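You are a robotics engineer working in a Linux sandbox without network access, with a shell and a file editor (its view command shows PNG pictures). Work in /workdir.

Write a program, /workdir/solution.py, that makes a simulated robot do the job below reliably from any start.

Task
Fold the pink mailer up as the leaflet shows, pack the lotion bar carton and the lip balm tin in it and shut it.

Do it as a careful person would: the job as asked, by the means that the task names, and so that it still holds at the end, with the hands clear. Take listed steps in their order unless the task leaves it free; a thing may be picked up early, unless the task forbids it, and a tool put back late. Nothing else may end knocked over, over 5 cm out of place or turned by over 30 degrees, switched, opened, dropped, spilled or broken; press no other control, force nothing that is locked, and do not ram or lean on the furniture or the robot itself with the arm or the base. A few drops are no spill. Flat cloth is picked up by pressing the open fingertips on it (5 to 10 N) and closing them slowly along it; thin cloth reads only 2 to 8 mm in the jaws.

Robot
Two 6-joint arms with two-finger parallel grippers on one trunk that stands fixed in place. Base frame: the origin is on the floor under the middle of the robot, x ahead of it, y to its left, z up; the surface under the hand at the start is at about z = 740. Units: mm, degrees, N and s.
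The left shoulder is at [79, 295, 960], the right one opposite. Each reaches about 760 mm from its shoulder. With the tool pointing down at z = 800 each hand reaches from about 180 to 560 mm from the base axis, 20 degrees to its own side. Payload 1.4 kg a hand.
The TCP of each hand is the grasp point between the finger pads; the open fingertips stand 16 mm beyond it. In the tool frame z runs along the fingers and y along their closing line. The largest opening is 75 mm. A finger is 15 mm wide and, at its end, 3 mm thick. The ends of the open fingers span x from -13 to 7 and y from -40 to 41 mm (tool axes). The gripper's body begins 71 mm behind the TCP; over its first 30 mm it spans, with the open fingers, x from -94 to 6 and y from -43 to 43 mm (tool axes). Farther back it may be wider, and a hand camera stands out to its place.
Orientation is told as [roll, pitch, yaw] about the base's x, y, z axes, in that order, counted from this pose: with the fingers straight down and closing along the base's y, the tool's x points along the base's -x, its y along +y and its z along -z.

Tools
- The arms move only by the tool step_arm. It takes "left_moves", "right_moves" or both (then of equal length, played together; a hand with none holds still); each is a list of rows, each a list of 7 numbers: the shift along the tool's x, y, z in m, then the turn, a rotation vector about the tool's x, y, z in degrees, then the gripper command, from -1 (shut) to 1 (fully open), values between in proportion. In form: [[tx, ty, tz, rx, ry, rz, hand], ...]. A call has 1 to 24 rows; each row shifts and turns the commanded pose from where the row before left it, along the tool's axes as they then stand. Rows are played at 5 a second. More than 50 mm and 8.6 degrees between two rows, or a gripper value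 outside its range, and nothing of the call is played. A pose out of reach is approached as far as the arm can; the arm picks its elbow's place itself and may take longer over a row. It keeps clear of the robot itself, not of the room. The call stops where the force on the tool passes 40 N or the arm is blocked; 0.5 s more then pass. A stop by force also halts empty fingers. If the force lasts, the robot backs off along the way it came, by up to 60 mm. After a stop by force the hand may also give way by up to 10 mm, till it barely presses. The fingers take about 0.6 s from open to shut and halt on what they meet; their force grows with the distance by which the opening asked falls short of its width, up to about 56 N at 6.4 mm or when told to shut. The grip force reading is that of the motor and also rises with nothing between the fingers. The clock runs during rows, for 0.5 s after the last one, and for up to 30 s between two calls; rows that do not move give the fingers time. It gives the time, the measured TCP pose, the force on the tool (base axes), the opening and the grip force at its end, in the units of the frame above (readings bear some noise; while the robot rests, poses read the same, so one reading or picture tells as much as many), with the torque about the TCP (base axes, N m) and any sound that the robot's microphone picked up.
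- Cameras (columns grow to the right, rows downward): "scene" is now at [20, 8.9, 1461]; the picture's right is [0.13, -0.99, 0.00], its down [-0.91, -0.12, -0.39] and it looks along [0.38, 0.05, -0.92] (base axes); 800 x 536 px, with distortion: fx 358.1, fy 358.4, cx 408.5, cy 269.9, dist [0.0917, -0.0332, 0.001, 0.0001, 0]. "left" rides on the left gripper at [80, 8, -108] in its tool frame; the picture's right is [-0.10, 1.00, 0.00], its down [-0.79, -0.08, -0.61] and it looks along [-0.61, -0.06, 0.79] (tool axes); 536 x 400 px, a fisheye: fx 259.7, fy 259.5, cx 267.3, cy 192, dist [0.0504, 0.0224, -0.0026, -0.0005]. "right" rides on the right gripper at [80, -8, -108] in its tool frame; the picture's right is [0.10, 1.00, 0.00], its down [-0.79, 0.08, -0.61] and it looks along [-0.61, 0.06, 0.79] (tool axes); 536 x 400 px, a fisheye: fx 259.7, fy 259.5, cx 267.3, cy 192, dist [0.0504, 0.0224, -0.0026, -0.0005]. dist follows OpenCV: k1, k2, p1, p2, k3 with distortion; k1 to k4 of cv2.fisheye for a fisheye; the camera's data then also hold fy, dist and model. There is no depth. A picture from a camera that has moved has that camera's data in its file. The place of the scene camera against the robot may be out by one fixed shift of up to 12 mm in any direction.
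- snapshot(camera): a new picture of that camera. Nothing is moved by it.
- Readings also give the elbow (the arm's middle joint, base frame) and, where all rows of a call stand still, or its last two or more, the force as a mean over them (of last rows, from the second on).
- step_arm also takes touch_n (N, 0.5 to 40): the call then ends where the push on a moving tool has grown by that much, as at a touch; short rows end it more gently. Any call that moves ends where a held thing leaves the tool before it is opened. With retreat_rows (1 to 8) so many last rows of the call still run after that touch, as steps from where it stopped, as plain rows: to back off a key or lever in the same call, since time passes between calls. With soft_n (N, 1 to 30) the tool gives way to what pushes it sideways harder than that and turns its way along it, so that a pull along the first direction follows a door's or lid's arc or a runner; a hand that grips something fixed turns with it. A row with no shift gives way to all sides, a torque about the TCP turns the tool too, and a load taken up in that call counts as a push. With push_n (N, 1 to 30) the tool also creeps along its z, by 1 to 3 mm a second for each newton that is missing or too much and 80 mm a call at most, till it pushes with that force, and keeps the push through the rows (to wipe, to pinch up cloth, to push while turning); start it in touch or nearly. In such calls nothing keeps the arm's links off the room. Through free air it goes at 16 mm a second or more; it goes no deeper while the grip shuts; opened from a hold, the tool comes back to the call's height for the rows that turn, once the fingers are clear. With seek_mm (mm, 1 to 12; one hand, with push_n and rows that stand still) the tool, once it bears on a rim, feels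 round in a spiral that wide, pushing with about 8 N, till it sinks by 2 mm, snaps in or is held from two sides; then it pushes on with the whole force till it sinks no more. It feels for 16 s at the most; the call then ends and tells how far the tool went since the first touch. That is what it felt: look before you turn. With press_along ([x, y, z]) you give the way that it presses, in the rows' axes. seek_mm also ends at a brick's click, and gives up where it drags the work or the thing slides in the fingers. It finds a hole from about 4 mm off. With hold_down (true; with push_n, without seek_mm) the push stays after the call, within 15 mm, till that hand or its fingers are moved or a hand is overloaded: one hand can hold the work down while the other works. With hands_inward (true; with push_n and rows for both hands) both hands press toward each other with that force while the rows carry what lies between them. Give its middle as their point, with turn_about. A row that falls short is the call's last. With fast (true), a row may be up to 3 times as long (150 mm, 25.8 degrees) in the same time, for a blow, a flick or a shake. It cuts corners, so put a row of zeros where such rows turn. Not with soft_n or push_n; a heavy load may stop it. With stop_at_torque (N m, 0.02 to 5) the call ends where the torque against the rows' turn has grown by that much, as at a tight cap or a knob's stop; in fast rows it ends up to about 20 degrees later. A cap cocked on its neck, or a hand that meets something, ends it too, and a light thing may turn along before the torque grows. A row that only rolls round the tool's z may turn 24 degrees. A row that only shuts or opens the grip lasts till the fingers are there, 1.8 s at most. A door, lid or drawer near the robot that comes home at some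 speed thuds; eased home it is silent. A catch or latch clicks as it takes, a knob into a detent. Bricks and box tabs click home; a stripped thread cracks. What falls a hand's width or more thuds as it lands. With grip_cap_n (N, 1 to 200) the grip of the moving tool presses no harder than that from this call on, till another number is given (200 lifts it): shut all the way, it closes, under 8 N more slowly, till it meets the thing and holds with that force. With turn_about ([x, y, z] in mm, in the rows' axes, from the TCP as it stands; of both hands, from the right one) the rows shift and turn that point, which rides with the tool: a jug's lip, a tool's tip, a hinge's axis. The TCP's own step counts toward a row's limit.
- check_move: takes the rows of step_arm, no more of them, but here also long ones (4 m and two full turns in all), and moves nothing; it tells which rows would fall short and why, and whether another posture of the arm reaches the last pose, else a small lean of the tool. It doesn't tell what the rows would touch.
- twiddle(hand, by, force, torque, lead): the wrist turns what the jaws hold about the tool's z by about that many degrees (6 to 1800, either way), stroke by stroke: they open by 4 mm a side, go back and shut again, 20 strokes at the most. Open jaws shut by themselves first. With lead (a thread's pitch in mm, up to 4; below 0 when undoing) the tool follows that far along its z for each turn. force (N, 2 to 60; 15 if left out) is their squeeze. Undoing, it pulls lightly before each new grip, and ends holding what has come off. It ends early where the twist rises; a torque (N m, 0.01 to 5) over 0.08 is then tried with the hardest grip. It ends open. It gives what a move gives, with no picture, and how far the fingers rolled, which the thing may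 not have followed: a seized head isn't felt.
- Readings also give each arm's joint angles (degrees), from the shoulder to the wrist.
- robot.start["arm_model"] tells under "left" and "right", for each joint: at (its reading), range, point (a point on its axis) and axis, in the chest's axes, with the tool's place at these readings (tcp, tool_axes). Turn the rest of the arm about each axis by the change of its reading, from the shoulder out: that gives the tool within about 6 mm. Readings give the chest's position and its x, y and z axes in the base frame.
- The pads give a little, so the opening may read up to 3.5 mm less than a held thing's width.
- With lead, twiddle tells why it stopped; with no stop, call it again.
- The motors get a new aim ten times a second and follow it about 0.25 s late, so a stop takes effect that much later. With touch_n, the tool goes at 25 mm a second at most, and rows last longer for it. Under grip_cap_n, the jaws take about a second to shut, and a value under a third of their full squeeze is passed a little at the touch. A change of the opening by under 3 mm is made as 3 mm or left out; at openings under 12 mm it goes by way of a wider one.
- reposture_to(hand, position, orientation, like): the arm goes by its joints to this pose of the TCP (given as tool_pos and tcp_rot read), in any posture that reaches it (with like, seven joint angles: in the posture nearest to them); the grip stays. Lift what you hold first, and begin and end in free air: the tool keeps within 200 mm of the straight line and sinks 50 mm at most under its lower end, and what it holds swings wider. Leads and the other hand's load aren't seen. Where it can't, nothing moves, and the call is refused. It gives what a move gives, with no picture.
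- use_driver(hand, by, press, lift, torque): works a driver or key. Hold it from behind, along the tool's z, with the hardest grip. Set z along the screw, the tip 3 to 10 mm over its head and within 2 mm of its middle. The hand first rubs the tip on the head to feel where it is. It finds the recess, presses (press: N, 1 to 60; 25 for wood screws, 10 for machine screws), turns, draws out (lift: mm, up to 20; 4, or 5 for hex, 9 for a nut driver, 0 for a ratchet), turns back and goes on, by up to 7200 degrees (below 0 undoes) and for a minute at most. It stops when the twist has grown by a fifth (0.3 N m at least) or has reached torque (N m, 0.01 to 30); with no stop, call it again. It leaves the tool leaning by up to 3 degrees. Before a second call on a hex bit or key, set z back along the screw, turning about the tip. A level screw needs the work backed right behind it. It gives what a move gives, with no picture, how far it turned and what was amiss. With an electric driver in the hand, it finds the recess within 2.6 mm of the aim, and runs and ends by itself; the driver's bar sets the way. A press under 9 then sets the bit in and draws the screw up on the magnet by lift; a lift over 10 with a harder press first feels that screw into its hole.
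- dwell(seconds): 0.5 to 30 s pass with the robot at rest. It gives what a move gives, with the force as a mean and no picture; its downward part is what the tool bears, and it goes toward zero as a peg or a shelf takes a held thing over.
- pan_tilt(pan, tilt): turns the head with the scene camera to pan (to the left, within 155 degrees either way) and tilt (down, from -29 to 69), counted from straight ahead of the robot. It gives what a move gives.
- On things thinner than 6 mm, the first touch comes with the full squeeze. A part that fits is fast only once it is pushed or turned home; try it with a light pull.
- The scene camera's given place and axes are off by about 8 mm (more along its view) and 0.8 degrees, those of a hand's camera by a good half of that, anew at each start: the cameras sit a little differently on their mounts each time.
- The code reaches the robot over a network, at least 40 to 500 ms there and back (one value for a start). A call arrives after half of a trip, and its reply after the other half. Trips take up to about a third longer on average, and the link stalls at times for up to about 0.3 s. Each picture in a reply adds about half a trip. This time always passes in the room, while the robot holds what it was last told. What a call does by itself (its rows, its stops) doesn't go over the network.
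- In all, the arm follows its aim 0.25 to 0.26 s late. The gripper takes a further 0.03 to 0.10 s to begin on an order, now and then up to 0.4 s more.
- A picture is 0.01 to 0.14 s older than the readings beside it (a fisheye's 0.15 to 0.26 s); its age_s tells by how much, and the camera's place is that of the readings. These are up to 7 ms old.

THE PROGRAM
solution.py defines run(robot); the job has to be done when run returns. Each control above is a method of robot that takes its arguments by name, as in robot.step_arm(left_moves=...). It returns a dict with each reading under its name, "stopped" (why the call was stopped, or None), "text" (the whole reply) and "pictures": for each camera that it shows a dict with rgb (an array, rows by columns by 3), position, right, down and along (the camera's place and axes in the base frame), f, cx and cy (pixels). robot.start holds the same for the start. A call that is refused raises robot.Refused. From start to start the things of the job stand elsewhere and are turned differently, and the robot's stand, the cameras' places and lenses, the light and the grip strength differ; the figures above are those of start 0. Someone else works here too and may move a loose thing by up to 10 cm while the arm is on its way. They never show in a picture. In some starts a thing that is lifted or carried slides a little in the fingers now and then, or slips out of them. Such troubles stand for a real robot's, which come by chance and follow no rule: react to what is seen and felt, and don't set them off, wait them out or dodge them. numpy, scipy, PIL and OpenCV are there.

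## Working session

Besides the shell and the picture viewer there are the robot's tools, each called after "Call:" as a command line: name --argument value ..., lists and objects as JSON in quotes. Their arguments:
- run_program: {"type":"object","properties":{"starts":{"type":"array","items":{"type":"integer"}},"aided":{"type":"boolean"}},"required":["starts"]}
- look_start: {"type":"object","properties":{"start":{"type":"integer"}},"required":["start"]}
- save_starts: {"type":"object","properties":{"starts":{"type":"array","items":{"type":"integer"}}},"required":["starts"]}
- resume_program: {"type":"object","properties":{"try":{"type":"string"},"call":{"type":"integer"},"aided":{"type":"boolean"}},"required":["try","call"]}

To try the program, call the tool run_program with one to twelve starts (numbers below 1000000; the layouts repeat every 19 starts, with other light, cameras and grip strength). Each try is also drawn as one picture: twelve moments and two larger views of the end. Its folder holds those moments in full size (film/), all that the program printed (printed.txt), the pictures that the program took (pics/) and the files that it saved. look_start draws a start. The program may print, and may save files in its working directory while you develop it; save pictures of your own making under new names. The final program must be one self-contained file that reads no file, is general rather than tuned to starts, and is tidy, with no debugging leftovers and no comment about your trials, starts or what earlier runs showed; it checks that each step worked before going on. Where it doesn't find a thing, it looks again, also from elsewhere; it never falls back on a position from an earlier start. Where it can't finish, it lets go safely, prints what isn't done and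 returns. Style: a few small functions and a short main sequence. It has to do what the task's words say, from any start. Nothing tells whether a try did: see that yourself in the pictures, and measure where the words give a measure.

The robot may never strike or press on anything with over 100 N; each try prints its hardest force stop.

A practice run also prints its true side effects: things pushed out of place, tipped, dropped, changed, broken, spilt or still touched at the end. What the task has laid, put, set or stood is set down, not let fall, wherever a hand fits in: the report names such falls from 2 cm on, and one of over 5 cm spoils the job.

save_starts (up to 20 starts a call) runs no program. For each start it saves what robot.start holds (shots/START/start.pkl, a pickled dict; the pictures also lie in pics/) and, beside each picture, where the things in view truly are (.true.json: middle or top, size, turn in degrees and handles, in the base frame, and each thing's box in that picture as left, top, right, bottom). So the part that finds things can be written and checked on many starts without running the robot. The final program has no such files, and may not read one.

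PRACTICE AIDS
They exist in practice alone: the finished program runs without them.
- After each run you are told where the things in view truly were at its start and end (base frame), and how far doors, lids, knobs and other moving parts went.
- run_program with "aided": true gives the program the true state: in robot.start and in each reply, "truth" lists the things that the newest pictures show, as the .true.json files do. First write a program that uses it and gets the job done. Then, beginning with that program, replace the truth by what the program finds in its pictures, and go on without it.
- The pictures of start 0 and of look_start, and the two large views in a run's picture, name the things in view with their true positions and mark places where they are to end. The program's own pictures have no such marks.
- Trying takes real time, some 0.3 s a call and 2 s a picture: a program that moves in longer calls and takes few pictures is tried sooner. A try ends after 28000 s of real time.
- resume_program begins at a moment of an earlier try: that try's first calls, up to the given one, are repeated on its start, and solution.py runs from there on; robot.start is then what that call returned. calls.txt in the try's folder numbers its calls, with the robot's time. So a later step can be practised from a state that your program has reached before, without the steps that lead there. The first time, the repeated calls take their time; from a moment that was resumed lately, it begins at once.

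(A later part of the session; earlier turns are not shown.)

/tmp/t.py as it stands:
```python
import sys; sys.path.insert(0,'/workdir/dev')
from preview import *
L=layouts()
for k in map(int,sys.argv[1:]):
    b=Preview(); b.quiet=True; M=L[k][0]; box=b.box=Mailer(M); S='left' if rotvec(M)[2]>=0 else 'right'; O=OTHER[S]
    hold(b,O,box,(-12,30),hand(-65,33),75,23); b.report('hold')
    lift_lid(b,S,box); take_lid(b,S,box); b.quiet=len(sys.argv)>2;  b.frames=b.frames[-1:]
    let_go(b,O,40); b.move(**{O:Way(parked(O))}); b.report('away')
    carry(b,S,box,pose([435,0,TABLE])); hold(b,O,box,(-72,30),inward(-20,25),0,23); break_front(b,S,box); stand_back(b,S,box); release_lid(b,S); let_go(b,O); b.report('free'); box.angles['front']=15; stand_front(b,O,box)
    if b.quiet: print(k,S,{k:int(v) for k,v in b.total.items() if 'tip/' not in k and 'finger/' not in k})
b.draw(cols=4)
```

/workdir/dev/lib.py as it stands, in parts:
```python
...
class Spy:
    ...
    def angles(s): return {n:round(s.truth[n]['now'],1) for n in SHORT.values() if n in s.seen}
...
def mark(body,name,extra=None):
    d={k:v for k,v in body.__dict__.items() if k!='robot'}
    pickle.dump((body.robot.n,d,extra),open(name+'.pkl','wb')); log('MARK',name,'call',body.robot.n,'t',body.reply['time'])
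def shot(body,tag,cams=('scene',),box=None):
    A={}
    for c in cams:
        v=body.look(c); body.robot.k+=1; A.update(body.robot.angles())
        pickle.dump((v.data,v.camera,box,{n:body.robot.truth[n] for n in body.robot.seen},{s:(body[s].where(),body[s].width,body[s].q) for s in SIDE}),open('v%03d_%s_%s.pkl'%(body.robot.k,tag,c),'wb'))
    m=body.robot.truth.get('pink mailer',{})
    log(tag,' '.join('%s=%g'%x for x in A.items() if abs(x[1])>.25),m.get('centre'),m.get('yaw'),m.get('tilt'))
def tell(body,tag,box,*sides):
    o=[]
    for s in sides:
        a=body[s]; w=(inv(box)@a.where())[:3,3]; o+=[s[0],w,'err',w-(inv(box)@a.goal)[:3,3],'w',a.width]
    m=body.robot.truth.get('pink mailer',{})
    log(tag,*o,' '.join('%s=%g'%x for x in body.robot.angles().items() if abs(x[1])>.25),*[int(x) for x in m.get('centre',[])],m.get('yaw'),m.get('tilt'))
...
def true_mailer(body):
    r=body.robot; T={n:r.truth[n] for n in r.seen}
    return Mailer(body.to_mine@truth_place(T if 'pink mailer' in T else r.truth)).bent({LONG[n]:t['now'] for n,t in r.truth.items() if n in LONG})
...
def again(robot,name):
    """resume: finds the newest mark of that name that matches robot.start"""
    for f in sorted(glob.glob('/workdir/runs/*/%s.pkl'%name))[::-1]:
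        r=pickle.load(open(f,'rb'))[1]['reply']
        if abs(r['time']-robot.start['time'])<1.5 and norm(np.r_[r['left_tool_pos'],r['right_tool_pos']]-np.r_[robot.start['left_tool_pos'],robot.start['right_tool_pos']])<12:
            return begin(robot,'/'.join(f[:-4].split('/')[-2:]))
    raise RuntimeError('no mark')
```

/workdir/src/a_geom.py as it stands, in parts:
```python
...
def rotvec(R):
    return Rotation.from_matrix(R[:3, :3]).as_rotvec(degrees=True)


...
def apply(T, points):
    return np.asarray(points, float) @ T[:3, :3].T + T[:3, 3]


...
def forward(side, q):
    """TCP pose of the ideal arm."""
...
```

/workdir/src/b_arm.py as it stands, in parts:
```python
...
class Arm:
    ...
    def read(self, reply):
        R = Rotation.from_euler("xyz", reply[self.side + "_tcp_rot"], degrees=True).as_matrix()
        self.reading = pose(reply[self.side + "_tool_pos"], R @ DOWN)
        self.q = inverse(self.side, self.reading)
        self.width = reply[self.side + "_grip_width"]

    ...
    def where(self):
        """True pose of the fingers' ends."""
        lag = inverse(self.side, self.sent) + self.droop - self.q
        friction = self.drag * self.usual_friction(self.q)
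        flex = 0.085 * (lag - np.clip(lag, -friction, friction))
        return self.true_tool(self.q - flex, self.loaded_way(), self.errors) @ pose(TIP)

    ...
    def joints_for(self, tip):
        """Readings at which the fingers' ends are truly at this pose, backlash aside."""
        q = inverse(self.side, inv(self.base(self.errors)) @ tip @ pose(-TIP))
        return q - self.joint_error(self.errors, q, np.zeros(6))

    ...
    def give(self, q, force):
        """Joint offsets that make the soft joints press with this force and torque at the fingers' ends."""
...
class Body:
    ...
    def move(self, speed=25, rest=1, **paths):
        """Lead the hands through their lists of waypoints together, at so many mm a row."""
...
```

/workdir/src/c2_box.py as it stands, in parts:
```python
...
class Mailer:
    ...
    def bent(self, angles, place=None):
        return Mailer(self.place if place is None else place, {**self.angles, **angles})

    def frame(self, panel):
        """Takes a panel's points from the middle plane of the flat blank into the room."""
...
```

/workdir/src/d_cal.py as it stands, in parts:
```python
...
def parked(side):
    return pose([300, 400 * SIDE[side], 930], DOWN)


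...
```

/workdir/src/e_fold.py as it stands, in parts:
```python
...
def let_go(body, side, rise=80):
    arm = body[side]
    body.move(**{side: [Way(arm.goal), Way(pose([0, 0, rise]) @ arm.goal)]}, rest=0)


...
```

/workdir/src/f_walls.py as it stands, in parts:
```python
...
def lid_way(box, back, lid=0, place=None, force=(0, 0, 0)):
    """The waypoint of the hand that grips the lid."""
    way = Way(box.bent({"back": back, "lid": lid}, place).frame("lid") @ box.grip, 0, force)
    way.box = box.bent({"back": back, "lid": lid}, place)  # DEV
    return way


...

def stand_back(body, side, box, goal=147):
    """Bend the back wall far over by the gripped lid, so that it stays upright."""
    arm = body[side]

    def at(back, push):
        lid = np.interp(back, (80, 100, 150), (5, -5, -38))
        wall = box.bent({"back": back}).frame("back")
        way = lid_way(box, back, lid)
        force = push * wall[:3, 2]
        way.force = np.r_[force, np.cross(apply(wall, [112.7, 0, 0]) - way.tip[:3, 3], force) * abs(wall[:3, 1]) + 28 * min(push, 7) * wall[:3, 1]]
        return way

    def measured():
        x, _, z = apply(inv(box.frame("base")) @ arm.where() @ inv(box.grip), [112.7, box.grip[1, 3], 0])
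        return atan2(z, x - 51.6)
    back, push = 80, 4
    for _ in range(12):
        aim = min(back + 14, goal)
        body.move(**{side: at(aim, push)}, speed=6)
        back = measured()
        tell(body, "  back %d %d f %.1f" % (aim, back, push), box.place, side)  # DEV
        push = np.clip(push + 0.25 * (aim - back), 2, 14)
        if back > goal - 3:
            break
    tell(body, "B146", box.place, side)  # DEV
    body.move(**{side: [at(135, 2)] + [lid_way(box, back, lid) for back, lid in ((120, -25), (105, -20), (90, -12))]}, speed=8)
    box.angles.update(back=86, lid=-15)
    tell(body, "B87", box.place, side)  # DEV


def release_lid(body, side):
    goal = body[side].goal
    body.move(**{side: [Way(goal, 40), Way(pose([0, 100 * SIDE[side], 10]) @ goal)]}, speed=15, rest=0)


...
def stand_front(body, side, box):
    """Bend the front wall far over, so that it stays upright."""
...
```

Call:
resume_program --try "053_start7" --call 69 --aided true

```text
start 7: the program ran to its end; ended at 171 s after 29 calls; force stops 0; side effects: mailer front is still touched; mailer lid is still touched; mailer flap is still touched; picture: runs/056_start7/film.png
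truly, at the start (base frame, mm): pink mailer middle [451.0, -112.0, 741.0], turned -119.0 degrees; lotion bar carton middle [564.0, 212.0, 749.0], turned -99.0 degrees; pink mailer inside top [454.0, -114.0, 743.0], turned -119.0 degrees; lip balm tin middle [575.0, -368.0, 748.0], turned -84.0 degrees; pink mailer right inner wall middle [360.0, -274.0, 741.0], turned to -0.0 degrees (shut 90.0, open 0.0); pink mailer right wall top middle [376.0, -245.0, 741.0], turned to -0.0 degrees (shut 90.0, open 0.0); pink mailer right outer wall middle [393.0, -216.0, 741.0], turned to -0.0 degrees (shut 90.0, open 0.0); pink mailer right back ear middle [469.0, -245.0, 741.0], turned to 0.0 degrees (shut 90.0, open 0.0)
truly, at the end (base frame, mm): pink mailer middle [435.0, 2.0, 741.0], turned -91.0 degrees; lotion bar carton middle [564.0, 212.0, 749.0], turned -99.0 degrees; pink mailer inside top [439.0, 2.0, 743.0], turned -91.0 degrees; lip balm tin middle [575.0, -368.0, 748.0], turned -84.0 degrees; pink mailer front wall middle [354.0, 3.0, 741.0], turned to -0.0 degrees (shut 90.0, open 0.0); pink mailer right lid wing middle [421.0, -97.0, 829.0], turned to 1.1 degrees (shut 90.0, open 0.0); pink mailer lid middle [423.0, 2.0, 829.0], turned to -22.3 degrees (shut 90.0, open 0.0); pink mailer tuck flap middle [392.0, 3.0, 900.0], turned to 0.0 degrees (shut 90.0, open 0.0); pink mailer left front ear middle [356.0, 111.0, 742.0], turned to 0.1 degrees (shut 90.0, open 0.0); pink mailer back wall middle [465.0, 2.0, 763.0], turned to 136.1 degrees (shut 90.0, open 0.0); pink mailer left lid wing middle [424.0, 102.0, 829.0], turned to 0.0 degrees (shut 90.0, open 0.0); pink mailer left outer wall middle [437.0, 121.0, 742.0], turned to 0.0 degrees (shut 90.0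, open 0.0); pink mailer right back ear middle [466.0, -106.0, 763.0], turned to -4.7 degrees (shut 90.0, open 0.0); pink mailer left back ear middle [469.0, 109.0, 763.0], turned to -4.7 degrees (shut 90.0, open 0.0); pink mailer right outer wall middle [434.0, -117.0, 742.0], turned to 0.0 degrees (shut 90.0, open 0.0); pink mailer right front ear middle [354.0, -104.0, 742.0], turned to 0.2 degrees (shut 90.0, open 0.0)
truly, parts that move: pink mailer right inner wall turns from 90 (shut) to 0 (open) degrees: -0 at the start, -0 to -0 on the way, -0 at the end; pink mailer right wall top turns from 90 (shut) to 0 (open) degrees: -0 at the start, -0 to -0 on the way, -0 at the end; pink mailer right outer wall turns from 90 (shut) to 0 (open) degrees: -0 at the start, -0 to 0.8 on the way, 0 at the end; pink mailer right back ear turns from 90 (shut) to 0 (open) degrees: 0 at the start, -8.7 to 0 on the way, -4.7 at the end; pink mailer right front ear turns from 90 (shut) to 0 (open) degrees: -0 at the start, -0 to 0.2 on the way, 0.2 at the end; pink mailer right lid wing turns from 90 (shut) to 0 (open) degrees: 0 at the start, 0 to 9.9 on the way, 1.1 at the end; pink mailer back wall turns from 90 (shut) to 0 (open) degrees: -0 at the start, -0 to 140.9 on the way, 136.1 at the end; pink mailer front wall turns from 90 (shut) to 0 (open) degrees: 0 at the start, 0 to 60.3 on the way, -0 at the end
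```

```bash
cd /workdir; for d in $(ls -d runs/* | tail -1); do echo $d; cut -c1-200 $d/out.txt; done
```

```text
runs/056_start7
under 10 r [235.2 -40.2  28.1] err [-2.8 -0.  -1.2] w 56.1 B=11.5 Rw=1.1 451 -112 741 -119.0 0
raised r [ 43.1 -49.5 136.4] err [-1.6  1.5  4.3] w 56.1 B=78.4 lid=8.4 Rw=1.1 451 -112 741 -119.0 0
gripped r [ 70.6 -50.7 132.7] err [ 1.5 -0.7  2.3] w 2.2 B=77.3 lid=8.6 Rw=1.1 450 -112 741 -120.0 0
[184.2 -50.7   0. ]
carried r [ 75.  -50.8 135.7] err [ 1.4 -0.1  4. ] w 2.2 F=1.4 B=73.7 lid=9.4 Ro=0.3 Rw=1.1 436 3 743 -91.0 1
carried F=1.4 B=73.7 lid=9.4 Ro=0.3 Rw=1.1 [436.0, 3.0, 743.0] -90.0 1
[441.5  -0.2 740. ] [ 0.   0.  -0.8]
pinned F=1.5 B=73.8 lid=9.3 Rw=1.1 [435.0, 3.0, 743.0] -90.0 1
MARK pinned call 85 t 148.5
F65 r [-11.2 -50.5 224.1] err [ 6.8  0.2 -3. ] w 2.2 F=60.3 B=35.3 lid=-3 Lo=2.6 Rw=1.1 409 3 787 -90.0 61
down r [ 75.3 -48.7 135.1] err [2.3 2.  2.8] w 2.2 F=1.4 B=73.8 lid=8.2 Lbe=-0.9 Lo=0.9 Rbe=-0.6 Rw=1.1 436 3 743 -90.0 1
broken F=1.4 B=73.8 lid=8.2 Lbe=-0.9 Lo=0.9 Rbe=-0.6 Rw=1.1 [436.0, 3.0, 743.0] -90.0 1
MARK broken call 89 t 156.8
  back 94 94 f 4.0 r [ 44.5 -50.4 138.4] err [-0.4  0.3  4.5] w 2.2 F=1.8 B=93.4 lid=-3.2 Lbe=-0.9 Lo=0.8 Rbe=-0.6 Ro=0.8 Rw=1.1 436 3 743 -90.0 2
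  back 108 103 f 3.9 r [ 25.2 -50.2 133.9] err [2.8 0.5 3.6] w 2.2 F=1 B=104.2 lid=-5.9 Lbe=-0.9 Lo=0.8 Rbe=-0.6 Ro=0.8 Rw=1.1 436 3 742 -90.0 1
  back 117 112 f 5.0 r [ 12.7 -50.4 128.3] err [3.4 0.2 2.6] w 2.2 B=113.2 lid=-10.7 Lbe=-0.9 Lo=0.8 Rbe=-0.6 Rw=1.1 436 3 742 -90.0 0
  back 126 122 f 6.3 r [ -0.2 -50.6 122.2] err [2.2 0.1 2.4] w 2.2 B=123.2 lid=-17.4 Lbe=-0.9 Lo=0.8 Rbe=-0.6 Ro=0.8 Rw=1.1 436 3 741 -90.0 0
  back 136 135 f 7.4 r [-13.7 -50.6 112.3] err [0.5 0.1 0.6] w 2.2 B=136.4 lid=-27.7 Lbe=-2 Rbe=-1.9 Rw=1.1 436 3 741 -90.0 0
  back 147 137 f 7.7 r [-20.9 -50.6 107.9] err [4.3 0.  6.4] w 2.2 B=139.1 lid=-25.6 Lbe=-5.3 Rbe=-5.3 Rw=1.1 436 3 741 -90.0 0
  back 147 137 f 10.0 r [-20.9 -50.5 108.2] err [4.3 0.2 6.7] w 2.2 B=139.6 lid=-26.1 Lbe=-6.9 Rbe=-6.9 Rw=1.1 436 3 741 -90.0 0
  back 147 140 f 12.4 r [-23.2 -51.5 105.9] err [ 2.  -0.8  4.4] w 2.2 B=140.9 lid=-27.4 Lbe=-8.7 Rbe=-8.7 Rw=1.1 436 2 741 -91.0 0
  STOP stopped in row 2 (right hand): the arm was blocked; the commanded pose is now the measured one
Traceback (most recent call last):
  File "/workdir/dev/lib.py", line 109, in run
    try: f(robot)
         ~^^^^^^^
  File "solution.py", line 12, in run
    stand_back(body,S,box); release_lid(body,S); let_go(body,O); shot(body,'back',('scene',S,O),box.place); mark(body,'back',(box,S))
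    ~~~~~~~~~~^^^^^^^^^^^^
  File "/workdir/src/f_walls.py", line 108, in stand_back
    body.move(**{side: at(aim, push)}, speed=6)
    ~~~~~~~~~^^^^^^^^^^^^^^^^^^^^^^^^^^^^^^^^^^
  File "/workdir/src/b_arm.py", line 163, in move
    self.play(aims + aims[-1:] * rest)
    ~~~~~~~~~^^^^^^^^^^^^^^^^^^^^^^^^^
  File "/workdir/src/b_arm.py", line 146, in play
    raise Failed("a move ended early: %s" % stop)
lib.Failed: a move ended early: stopped in row 2 (right hand): the arm was blocked; the commanded pose is now the measured one
```

```bash
cd /workdir; cat > /tmp/t2.py <<'EOF'
import sys; sys.path.insert(0,'/workdir/dev')
from lib import *
n,d,(box,S)=pickle.load(open('runs/056_start7/broken.pkl','rb')); a=d['arms'][S]
wall=box.bent({'back':147}).frame('back'); way=lid_way(box,147,-36); q=a.joints_for(way.tip); print(q)
for force in (12.4*wall[:3,2],14*wall[:3,2],np.array([0,0,-17.]),np.array([-4,0,-15.])):
    f=np.r_[force, np.cross(apply(wall, [112.7, 0, 0]) - way.tip[:3, 3], force) * abs(wall[:3, 1]) + 200 * wall[:3, 1]]
    g=a.give(q,f); D=inv(forward(S,q))@forward(S,q+g); print(f,g,norm(D[:3,3]),norm(rotvec(D)))
EOF
python /tmp/t2.py
```

```text
[ 24.1  17.9 131.  -11.3  49.5 -61. ]
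[ -6.8   0.1 -10.4  -4.7 925.    0. ] [ 1.3  4.1  4.6 20.2 -2.5  6.9] 143.06922681867542 33.89197143730599
[  -7.6    0.1  -11.7   -5.7 1018.5    0. ] [ 1.4  4.7  5.2 22.6 -2.8  7.7] 159.5123097243799 38.00920328881418
[  0.    0.  -17.   -9.7 648.3   0. ] [-0.   5.3  4.4 17.5  5.2  4.6] 138.22875758650218 30.638535154579312
[ -4.    0.  -15.   -8.2 862.5   0. ] [ 0.7  5.2  5.  21.   1.3  6.4] 154.2358156043411 35.48912491078982
```

```bash
cd /workdir; python - <<'EOF'
s=open('src/f_walls.py').read()
i=s.index('def stand_back'); j=s.index('def release_lid')
s=s[:i]+'''def stand_back(body, side, box, goal=148):
    """Bend the back wall far over by the gripped lid, so that it stays upright; the other hand pins the mailer."""
    def at(back, lid, force, torque):
        wall, way = box.bent({"back": back}).frame("back"), lid_way(box, back, lid)
        force = box.place[:3, :3] @ [force[0], 0, force[1]]
        lever = apply(wall, [112.7, box.grip[1, 3], 0]) - way.tip[:3, 3]
        way.force = np.r_[force, np.cross(lever, force) + torque * wall[:3, 1]]
        return way
    body.move(**{side: [at(90, -3, (-4, 0), 100), at(105, -14, (-6.5, -2), 200), at(120, -30, (-6, -4), 200),
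                        at(132, -42, (-5, -6), 200)]}, speed=6)
    tell(body, "B132", box.place, side)  # DEV
    body.move(**{side: at(134, -30, (0, -6), 0)})
    let_go(body, OTHER[side], 30)
    body.move(**{OTHER[side]: Way(parked(OTHER[side]))}, speed=35, rest=0)
    tell(body, "alone", box.place, side)  # DEV
    for push in np.arange(7, 20, 1.5):
        body.move(**{side: at(goal - 3, -15, (0, -push), -120)}, speed=6)
        height = apply(inv(box.frame("base")) @ body[side].where() @ inv(box.grip), [112.7, box.grip[1, 3], 0])[2]
        back = 180 - np.degrees(np.arcsin(height / 61.1))
        tell(body, "  back %d f %.1f" % (back, push), box.place, side)  # DEV
        if back > goal - 1.5:
            break
    tell(body, "B146", box.place, side)  # DEV
    body.move(**{side: [at(135, -20, (0, -3), 0)] + [lid_way(box, back, -18) for back in (120, 105, 95)]}, speed=8)
    box.angles.update(back=86, lid=-15)
    tell(body, "B87", box.place, side)  # DEV


'''+s[j:]
open('src/f_walls.py','w').write(s)
EOF
sed -i 's/release_lid(b,S); let_go(b,O);/release_lid(b,S);/' /tmp/t.py;  python /tmp/t.py 3 | cut -c1-170 | tail -8
cat > solution.py <<'EOF'
import sys; sys.path.insert(0,'/workdir/dev')
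from lib import *
@quiet
def run(robot):
    body,(box,S)=again(robot,'broken'); O=OTHER[S]; shot(body,'go')
    stand_back(body,S,box); release_lid(body,S); shot(body,'back',('scene',S),box.place); mark(body,'back',(box,S))
    box.place=true_mailer(body).place
    stand_front(body,O,box); shot(body,'front',('scene',),box.place); mark(body,'front',(box,S))
EOF
```

```text
B132           r tip/front -23
alone          r tip/front -23, hands* 41, hands 53
B146           
B87            far -570
free           far -570, l J4 9
before F       l tip/left inner -8, r plate 32, r plate* 31
F146           l tip/left inner -8, r tip/front -20, r finger/front 0, hands 46
F free         hands 52, r tip/front -17, l tip/left inner -8
```

Call:
resume_program --try "056_start7" --call 89 --aided true

```text
start 7: the program ran to its end; ended at 219 s after 38 calls; force stops 0; side effects: mailer right inner is still touched; picture: runs/057_start7/film.png
truly, at the start (base frame, mm): pink mailer middle [451.0, -112.0, 741.0], turned -119.0 degrees; lotion bar carton middle [564.0, 212.0, 749.0], turned -99.0 degrees; pink mailer inside top [454.0, -114.0, 743.0], turned -119.0 degrees; lip balm tin middle [575.0, -368.0, 748.0], turned -84.0 degrees; pink mailer right inner wall middle [360.0, -274.0, 741.0], turned to -0.0 degrees (shut 90.0, open 0.0); pink mailer right wall top middle [376.0, -245.0, 741.0], turned to -0.0 degrees (shut 90.0, open 0.0); pink mailer right outer wall middle [393.0, -216.0, 741.0], turned to -0.0 degrees (shut 90.0, open 0.0); pink mailer right back ear middle [469.0, -245.0, 741.0], turned to 0.0 degrees (shut 90.0, open 0.0)
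truly, at the end (base frame, mm): pink mailer middle [448.0, -1.0, 742.0], turned -94.0 degrees; lotion bar carton middle [564.0, 212.0, 749.0], turned -99.0 degrees; pink mailer inside top [452.0, -1.0, 743.0], turned -94.0 degrees; lip balm tin middle [575.0, -368.0, 748.0], turned -84.0 degrees; pink mailer right wall top middle [438.0, -153.0, 741.0], turned to -0.2 degrees (shut 90.0, open 0.0); pink mailer right inner wall middle [436.0, -186.0, 741.0], turned to 0.6 degrees (shut 90.0, open 0.0); pink mailer right outer wall middle [441.0, -119.0, 742.0], turned to -0.5 degrees (shut 90.0, open 0.0); pink mailer right back ear middle [500.0, -111.0, 770.0], turned to -9.7 degrees (shut 90.0, open 0.0); pink mailer right front ear middle [369.0, -103.0, 762.0], turned to 0.2 degrees (shut 90.0, open 0.0); pink mailer front wall middle [375.0, 4.0, 762.0], turned to 42.3 degrees (shut 90.0, open 0.0); pink mailer right lid wing middle [521.0, -105.0, 848.0], turned to 1.1 degrees (shut 90.0, open 0.0); pink mailer back wall middle [504.0, -4.0, 772.0], turned to 82.6 degrees (shut 90.0, open 0.0); pink mailer lid middle [528.0, -6.0, 848.0], turned to -16.6 degrees (shut 90.0, open 0.0); pink mailer left front ear middle [383.0, 111.0, 761.0], turned to 0.0 degrees (shut 90.0, open 0.0); pink mailer tuck flap middle [559.0, -7.0, 918.0], turned to 0.0 degrees (shut 90.0, open 0.0); pink mailer left lid wing middle [534.0, 94.0, 848.0], turned to -0.0 degrees (shut 90.0, open 0.0)
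truly, parts that move: pink mailer right inner wall turns from 90 (shut) to 0 (open) degrees: -0 at the start, -0 to 0.6 on the way, 0.6 at the end; pink mailer right wall top turns from 90 (shut) to 0 (open) degrees: -0 at the start, -0.5 to -0 on the way, -0.2 at the end; pink mailer right outer wall turns from 90 (shut) to 0 (open) degrees: -0 at the start, -0.5 to 0.3 on the way, -0.5 at the end; pink mailer right back ear turns from 90 (shut) to 0 (open) degrees: 0 at the start, -25.2 to 0 on the way, -9.7 at the end; pink mailer front wall turns from 90 (shut) to 0 (open) degrees: 0 at the start, 0 to 82.6 on the way, 42.3 at the end; pink mailer right lid wing turns from 90 (shut) to 0 (open) degrees: 1.1 at the start, 1.1 to 1.1 on the way, 1.1 at the end; pink mailer left outer wall turns from 90 (shut) to 0 (open) degrees: 0 at the start, 0 to 2.6 on the way, 0.2 at the end; pink mailer left front ear turns from 90 (shut) to 0 (open) degrees: 0 at the start, 0 to 0.1 on the way, 0 at the end
```

```bash
cd /workdir; for d in $(ls -d runs/* | tail -1); do echo $d; cut -c1-200 $d/out.txt; done
```

```text
runs/057_start7
go F=1.4 B=73.8 lid=8.2 Lbe=-0.9 Lo=0.9 Rbe=-0.6 Rw=1.1 [436.0, 3.0, 743.0] -90.0 1
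B132 r [  8.4 -50.3 116.1] err [-2.4  0.3 -2.3] w 2.2 B=136.5 lid=-46.3 Lbe=-2.1 Rbe=-2 Rw=1.1 436 3 741 -90.0 0
alone r [ -8.9 -50.5 113.5] err [-0.8  0.2 -1.3] w 2.2 F=9.9 B=136.2 lid=-32 Lbe=-3.2 Rbe=-3.2 Rw=1.1 436 3 741 -90.0 0
  back 140 f 7.0 r [-42.5 -49.9  94.4] err [1.9 0.8 3.1] w 2.2 F=9.9 B=140.5 lid=-9 Rbe=-8.2 Rw=1.1 435 2 741 -91.0 0
  back 141 f 8.5 r [-43.1 -50.1  93.4] err [1.3 0.6 2.1] w 2.2 F=9.9 B=141.3 lid=-9.9 Rbe=-10.1 Rw=1.1 435 2 741 -91.0 0
  back 142 f 10.0 r [-43.  -50.7  92.8] err [1.5 0.  1.5] w 2.2 F=9.9 B=142.5 lid=-11.1 Rbe=-12.4 Rw=1.1 435 2 741 -91.0 0
  back 143 f 11.5 r [-44.1 -49.8  92. ] err [0.3 0.9 0.7] w 2.2 F=9.9 B=144 lid=-12.7 Rbe=-15.5 Rw=1.1 435 2 741 -91.0 0
  back 144 f 13.0 r [-45.6 -50.3  90.6] err [-1.2  0.4 -0.7] w 2.2 F=9.9 B=145 lid=-13.7 Rbe=-18.2 Rw=1.1 435 2 741 -91.0 0
  back 145 f 14.5 r [-45.1 -50.2  90.2] err [-0.7  0.5 -1.1] w 2.2 F=9.9 B=146.3 lid=-15.2 Rbe=-21.5 Rw=1.1 435 2 741 -91.0 0
  back 147 f 16.0 r [-47.  -50.7  88.2] err [-2.5  0.  -3.1] w 2.2 F=9.9 B=147.8 lid=-16.8 Rbe=-25.2 Rw=1.1 435 2 741 -91.0 0
B146 r [-47.  -50.7  88.2] err [-2.5  0.  -3.1] w 2.2 F=9.9 B=147.8 lid=-16.8 Rbe=-25.2 Rw=1.1 435 2 741 -91.0 0
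B87 r [ 64.3 -48.4 134.7] err [1.9 2.3 2.7] w 2.2 F=10.1 B=93.8 lid=-15.8 Lbe=-9.7 Rbe=-9.7 Rw=1.1 438 3 742 -91.0 0
back F=10.1 B=83.8 lid=-16.1 Lbe=-9.7 Rbe=-9.7 Rw=1.1 [437.0, 2.0, 741.0] -92.0 0
MARK back call 105 t 185.9
before F l [-125.3  -53.9    5.7] err [-3.3  1.1 -1.8] w 0.0 F=10.1 B=83.7 lid=-16.1 Rbe=-9.7 Rt=-0.3 Ri=0.4 Rw=1.1 437 2 742 -92.0 0
  sweep 21 9 f 0.0 l [-112.3  -55.5  -12.1] err [-7.6 -0.5 -9.1] w 0.0 F=11.3 B=83.7 lid=-16.1 Rbe=-9.7 Rt=-0.3 Ri=0.4 Rw=1.1 437 2 742 -92.0 0
  sweep 24 12 f 1.8 l [-112.6  -55.3  -12.2] err [-9.1 -0.3 -9.2] w 0.0 F=15.1 B=83.7 lid=-16.1 Rbe=-9.7 Rt=-0.4 Ri=0.4 Rw=1.1 437 2 742 -92.0 0
  sweep 27 12 f 3.7 l [-112.4  -55.2  -15.1] err [-10.   -0.2 -12.1] w 0.0 F=16.6 B=83.7 lid=-16.1 Rbe=-9.7 Rt=-0.4 Ri=0.4 Rw=1.1 437 2 742 -92.0 0
  sweep 27 13 f 6.0 l [-112.8  -54.9  -14. ] err [-10.4   0.1 -11. ] w 0.0 F=18.4 B=83.7 lid=-16.1 Rbe=-9.7 Rt=-0.4 Ri=0.4 Rw=1.1 437 2 742 -92.0 0
  sweep 28 14 f 6.0 l [-112.5  -54.9  -13.7] err [-10.4   0.1 -10.7] w 0.0 F=19.7 B=83.7 lid=-16.1 Rbe=-9.7 Rt=-0.4 Ri=0.4 Rw=1.1 438 2 742 -92.0 0
  sweep 29 17 f 6.0 l [-111.7  -54.9  -12.6] err [-10.1   0.1  -9.6] w 0.0 F=21.6 B=83.7 lid=-16.1 Rbe=-9.7 Rt=-0.4 Ri=0.5 Rw=1.1 439 2 742 -92.0 0
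  sweep 32 20 f 6.0 l [-110.4  -54.5  -12.8] err [-9.9  0.5 -9.8] w 0.0 F=23.7 B=83.6 lid=-16.1 Lbe=-9.7 Rbe=-9.7 Rt=-0.4 Ri=0.5 Rw=1.1 440 1 742 -92.0 0
  sweep 35 22 f 6.0 l [-108.1  -54.5  -13.2] err [ -8.5   0.5 -10.2] w 0.0 F=24.6 B=83.6 lid=-16.2 Lbe=-9.7 Rbe=-9.7 Rt=-0.4 Ri=0.5 Rw=1.1 443 1 741 -93.0 0
  sweep 37 24 f 6.0 l [-107.   -53.9  -13.5] err [ -8.1   1.1 -10.5] w 0.0 F=25.7 B=83.6 lid=-16.2 Lbe=-9.7 Rbe=-9.7 Rt=-0.4 Ri=0.5 Rw=1.1 444 0 741 -93.0 0
  sweep 39 25 f 6.0 l [-106.6  -53.9  -13.6] err [ -8.3   1.1 -10.6] w 0.0 F=27.3 B=83.6 lid=-16.2 Lbe=-9.7 Rbe=-9.7 Rt=-0.5 Ri=0.5 Rw=1.1 444 0 742 -93.0 0
  sweep 40 25 f 6.0 l [-106.   -53.9  -14.7] err [ -8.1   1.1 -11.7] w 0.0 F=27.5 B=83.6 lid=-16.2 Lbe=-9.7 Rbe=-9.7 Rt=-0.5 Ri=0.5 Rw=1.1 445 0 742 -93.0 0
  sweep 40 26 f 6.0 l [-105.9  -53.7  -14.3] err [ -8.    1.3 -11.3] w 0.0 F=27.9 B=83.6 lid=-16.2 Lbe=-9.7 Rbe=-9.7 Rt=-0.5 Ri=0.5 Rw=1.1 445 0 741 -93.0 0
  sweep 41 28 f 6.0 l [-106.2  -53.9  -13.5] err [ -8.3   1.1 -10.5] w 0.0 F=29.1 B=83.6 lid=-16.2 Lbe=-9.7 Rbe=-9.7 Rt=-0.5 Ri=0.5 Rw=1.1 445 0 742 -93.0 0
  sweep 43 31 f 6.0 l [-105.8  -53.6  -12.5] err [-8.   1.4 -9.5] w 0.0 F=31.4 B=83.5 lid=-16.2 Lbe=-9.7 Rbe=-9.7 Rt=-0.5 Ri=0.5 Rw=1.1 445 0 742 -93.0 0
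  sweep 46 38 f 6.0 l [-105.9  -53.7   -8.7] err [-8.1  1.3 -5.7] w 0.0 F=36.7 B=83.5 lid=-16.2 Lbe=-9.7 Rbe=-9.7 Rt=-0.4 Ri=0.5 Rw=1.1 447 0 742 -93.0 0
  sweep 53 74 f 6.0 l [-103.7  -58.1   13.3] err [-6.1 -3.1 16.3] w 0.0 F=63.3 B=83.5 lid=-16.2 Lbe=-9.7 Rbe=-9.7 Ro=0.3 Rt=-0.4 Ri=0.5 Rw=1.1 448 -1 742 -94.0 0
  sweep 89 94 f 2.7 l [-103.5  -60.6    1.4] err [-7.2 -5.6  4.4] w 0.0 F=82.6 B=83.4 lid=-16.2 Lbe=-9.7 Rbe=-9.7 Rt=-0.5 Ri=0.6 Rw=1.1 448 -1 741 -94.0 0
F146 l [-50.9 -60.6  53.4] err [ 4.3 -5.6  7.2] w 0.0 F=82.6 B=83.4 lid=-16.2 Lbe=-9.7 Rbe=-9.7 Rt=-0.5 Ri=0.6 Rw=1.1 448 -1 741 -94.0 0
F free l [-72.6 -61.1 120. ] err [ 7.  -5.7  7.8] w 0.0 F=42.3 B=82.6 lid=-16.6 Rbe=-9.7 Ro=-0.5 Ri=0.6 Rw=1.1 448 -1 742 -94.0 0
front F=42.3 B=82.6 lid=-16.6 Rbe=-9.7 Ro=-0.5 Ri=0.6 Rw=1.1 [448.0, -1.0, 742.0] -94.0 0
MARK front call 127 t 218.9
```

```bash
cd /workdir; ls runs/037_start3 | head -20 | tr '\n' ' '; for r in 034 037 044; do echo "== $r"; cat runs/${r}_start3/solution.py 2>/dev/null | cut -c1-260; done; cut -c1-150 runs/037_start3/out.txt | head -16; cut -c1-150 runs/044_start3/out.txt | head -24
```

```text
calls.txt film film.png open.pkl out.txt pics pinch.pkl printed.txt solution.py v001_open_left.pkl v002_open_right.pkl v003_open_scene.pkl == 034
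import sys; sys.path.insert(0,'/workdir/dev')
from lib import *
def run(robot):
    body,M=begin(robot,'029/up'); a=body['left']
    box=true_mailer(body); R=lambda t,f=10:rot(x=-t)@hand(0,f)
    S=lambda o,t,i:box.bent({'left outer':o,'left top':t,'left inner':i})
    body.move(left=[S(42,9,1).touch('left','left outer',(25,150,-5),R(35),60),S(42,9,1).touch('left','left inner',(10,240,-5),R(35),60),S(42,9,1).touch('left','left inner',(0,240,-12),R(50),-55),S(42,9,1).touch('left','left inner',(0,196,-10),R(50),-55)],speed
    let_go(body,'right',100)
    G=lambda e,r,w,f=0:box.bent({'front':e}).way('right','front',(r,45,0),rot(y=-90)@hand(-90,20),w,(0,0,-f))
    body.move(right=[G(77,-140,30),G(77,-80,30)],speed=12); body.settle('right')
    body.move(right=[G(77,-80,0)],rest=3); body.move(right=[G(77,-80,0,16),G(92,-80,0,16)],speed=3,rest=2); tell(body,'F',box.place,'right')
    box=true_mailer(body); mark(body,'F')
    def I(o,t,i,tilt,w,f,r=40):
        b=S(o,t,i); W=b.touch('left','left inner',(0,156+r,-2),R(tilt),-w); W.force=b.frame('left inner')[:3,2]*f; return W
    body.move(left=[I(*k) for k in ((70,12,3,35,55,.3),(90,15,5,20,55,1),(90,35,10,10,55,2),(90,60,10,0,55,1.5))],speed=5)
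    for k in ((90,85,10,0,55,1.5),(90,90,25,0,50,2.5),(90,90,45,0,40,2.5),(90,90,65,0,26,1.5,44),(90,90,80,0,17,0,48),(90,90,86,0,13,0,50),(90,90,90,0,9,0,50)):
        body.move(left=I(*k),speed=5,rest=2); tell(body,str(k),box.place,'left','right')
    mark(body,'pinch'); log(body.reply['text'][-300:])
    body.move(left=[Way(a.goal,60)],rest=3); tell(body,'open',box.place,'left')
    body.move(right=[G(90,-80,0),G(90,-80,50)],rest=3)
    shot(body,'open',('left','right','scene'),box.place); mark(body,'open')
== 037
import sys; sys.path.insert(0,'/workdir/dev')
from lib import *
def run(robot):
    body,M=begin(robot,'034/F'); a=body['left']
    box=true_mailer(body); R=lambda t,f=10:rot(x=-t)@hand(0,f)
    S=lambda o,t,i:box.bent({'left outer':o,'left top':t,'left inner':i})
    G=lambda e,r,w,f=0:box.bent({'front':e}).way('right','front',(r,45,0),rot(y=-90)@hand(-90,20),w,(0,0,-f))
    def I(o,t,i,tilt,w,f,r=40):
        b=S(o,t,i); W=b.touch('left','left inner',(0,156+r,-2),R(tilt),-w); W.force=b.frame('left inner')[:3,2]*f; return W
    body.move(right=[G(85,-80,0,16)],speed=3,rest=2); tell(body,'F',box.place,'right')
    body.move(left=[I(*k) for k in ((70,12,3,35,55,.3),(90,15,5,20,55,1),(90,35,10,10,55,2,35),(90,55,10,0,50,1.5,25))],speed=5)
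    for k in ((90,75,8,0,40,2,18),(90,90,8,0,36,3,16),(90,90,15,0,34,5,16),(90,90,25,0,32,6,17),(90,90,45,0,29,5,20),(90,90,65,0,22,3,27),(90,90,80,0,16,2,36),(90,90,86,0,13,1,44),(90,90,90,0,9,1,48),(90,90,90,0,5,1,48)):
        body.move(left=I(*k),speed=5,rest=2); tell(body,str(k),box.place,'left')
    mark(body,'pinch')
    body.move(left=[Way(a.goal,60)],rest=3); tell(body,'open',box.place,'left')
    body.move(right=[G(85,-80,0),G(85,-80,50)],rest=3)
    shot(body,'open',('left','right','scene'),box.place); mark(body,'open')
== 044
import sys; sys.path.insert(0,'/workdir/dev')
from lib import *
def run(robot):
    body,M=begin(robot,'043/open'); a=body['left']
    shot(body,'two',('right',)); box=true_mailer(body); R=hand(0,47)
    def T(t): tell(body,t+' %s'%body.reply['left_contact_force'],box.place,'left')
    def W(z,w,f=0,x=26): return box.way('left','base',(x,85,z),R,w,(0,0,-f))
    body.move(left=[W(16,18)],speed=6)
    for f in (4,8,11,14,16,18,20,22,24,26,28,30):
        body.move(left=W(11,18,f),speed=3,rest=1); T(str(f))
        if body.sounds: break
    body.move(left=[W(12,18),W(16,40)],rest=3); T('open')
    shot(body,'open',('right',),box.place); mark(body,'open')
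F r [-57.5 -43.5  30.2] err [-3.4  1.5  0.4] w 2.2 F=85 Lfe=82.2 Lo=41.4 Lt=9.5 Li=1.3 Rfe=-1.2 375 43 742 -93.0 0
(90, 75, 8, 0, 40, 2, 18) l [ 1.7 83.2 71.3] err [ 1.7 -2.6  3. ] w 40.0 F=84.9 Lfe=89.2 Lo=88.3 Lt=71.9 Li=10.5 Rfe=-1.2 375 43 741 -93.0 0
(90, 90, 8, 0, 36, 3, 16) l [ 1.6 87.1 63.5] err [1.6 2.  1.3] w 37.0 F=84.9 Lfe=88.1 Lo=82.1 Lt=91.9 Li=10.7 Rfe=-1.2 375 43 741 -93.0 0
(90, 90, 15, 0, 34, 5, 16) l [ 1.9 86.1 63.3] err [1.9 1.8 3.1] w 34.1 F=84.9 Lfe=88.2 Lo=82.3 Lt=91.2 Li=12.9 Rfe=-1.2 375 43 741 -93.0 0
(90, 90, 25, 0, 32, 6, 17) l [ 2.5 85.9 62.4] err [2.5 3.  5.3] w 31.4 F=85 Lfe=88.2 Lo=82.5 Lt=89.1 Li=18 Rfe=-1.2 375 43 741 -93.0 0
(90, 90, 45, 0, 29, 5, 20) l [ 2.4 85.1 60.8] err [ 2.4  3.  11. ] w 29.1 F=85.1 Lfe=88.3 Lo=83.1 Lt=84.2 Li=29.3 Rfe=-1.2 375 43 741 -93.0 0
(90, 90, 65, 0, 22, 3, 27) l [ 1.5 86.  41. ] err [1.5 5.2 2.1] w 21.6 F=85 Lfe=89.3 Lo=89 Lt=94.8 Li=66.7 Rfe=-1.2 Ro=0.7 375 43 742 -93.0 0
(90, 90, 80, 0, 16, 2, 36) l [ 1.2 82.2 38.6] err [ 1.2 -0.6 11.1] w 17.0 F=84.9 Lfe=89.3 Lo=89 Lt=92.6 Li=70.4 Rfe=-1.2 Ro=0.7 374 43 741 -93.0 0
(90, 90, 86, 0, 13, 1, 44) l [ 1.2 82.7 39.1] err [ 1.2 -1.8 20.2] w 15.8 F=84.9 Lfe=89.3 Lo=89.3 Lt=88.3 Li=76.1 Rfe=-1.2 Ro=0.7 374 43 741 -93.0 0
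(90, 90, 90, 0, 9, 1, 48) l [ 2.  85.5 39.5] err [ 2.   0.  24.9] w 14.2 F=84.8 Lfe=89.3 Lo=89.2 Lt=82 Li=85.5 Rfe=-1.2 Ro=0.8 374 43 741 -93.0 0
(90, 90, 90, 0, 5, 1, 48) l [ 1.1 83.6 39.2] err [ 1.1  0.1 24.6] w 14.1 F=84.8 Lfe=89.4 Lo=89.5 Lt=80.7 Li=87 Rfe=-1.2 Ro=0.8 374 43 741 -93.0 0
MARK pinch call 231 t 553.8
open l [ 3.8 82.4 18.6] err [ 3.8 -1.1  4. ] w 59.8 F=84.8 Lfe=89.1 Lo=87.7 Lt=80 Li=68.4 Rfe=-1.2 Ro=0.8 374 43 742 -93.0 0
open F=84.8 Lfe=89.1 Lo=87.7 Lt=79.8 Li=68.3 Rfe=-1.2 Ro=0.7 [374.0, 43.0, 741.0] -93.0 0
MARK open call 236 t 558.9
two F=81.8 Lfe=89.4 Lbe=1.4 Lo=89.5 Lt=77.9 Li=101.3 Lw=1.4 Rbe=0.4 [380.0, 52.0, 742.0] -95.0 0
4 [-3.7, 1.3, 10.5] l [26.1 91.4 14.9] err [0.1 6.4 2.4] w 17.8 F=81.9 Lfe=89.5 Lbe=1.4 Lo=89.5 Lt=80.1 Li=99.1 Lw=1.4 Rbe=0.4 380 52 741 -95.0 0
  TEXT heard: click
8 [-3.3, 0.4, 14.4] l [26.7 90.5 15.1] err [0.7 5.5 2.6] w 17.8 F=82.2 Lfe=89.8 Lbe=1.4 Lo=89.6 Lt=82.7 Li=96.6 Lw=1.4 Rbe=0.4 380 52 741 -95.0 0
open [-0.9, -0.3, -2.8] l [25.7 90.9 15.4] err [-0.3  5.9 -2.1] w 39.8 F=87.5 Lfe=89.4 Lbe=1.4 Lo=89.5 Lt=83.9 Li=95.4 Lw=1.4 Rbe=0.4 380 52 742 -95.0
open F=87.5 Lfe=89.4 Lbe=1.4 Lo=89.5 Lt=83.9 Li=95.4 Lw=1.4 Rbe=0.4 [380.0, 52.0, 742.0] -95.0 0
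MARK open call 309 t 666.4
```

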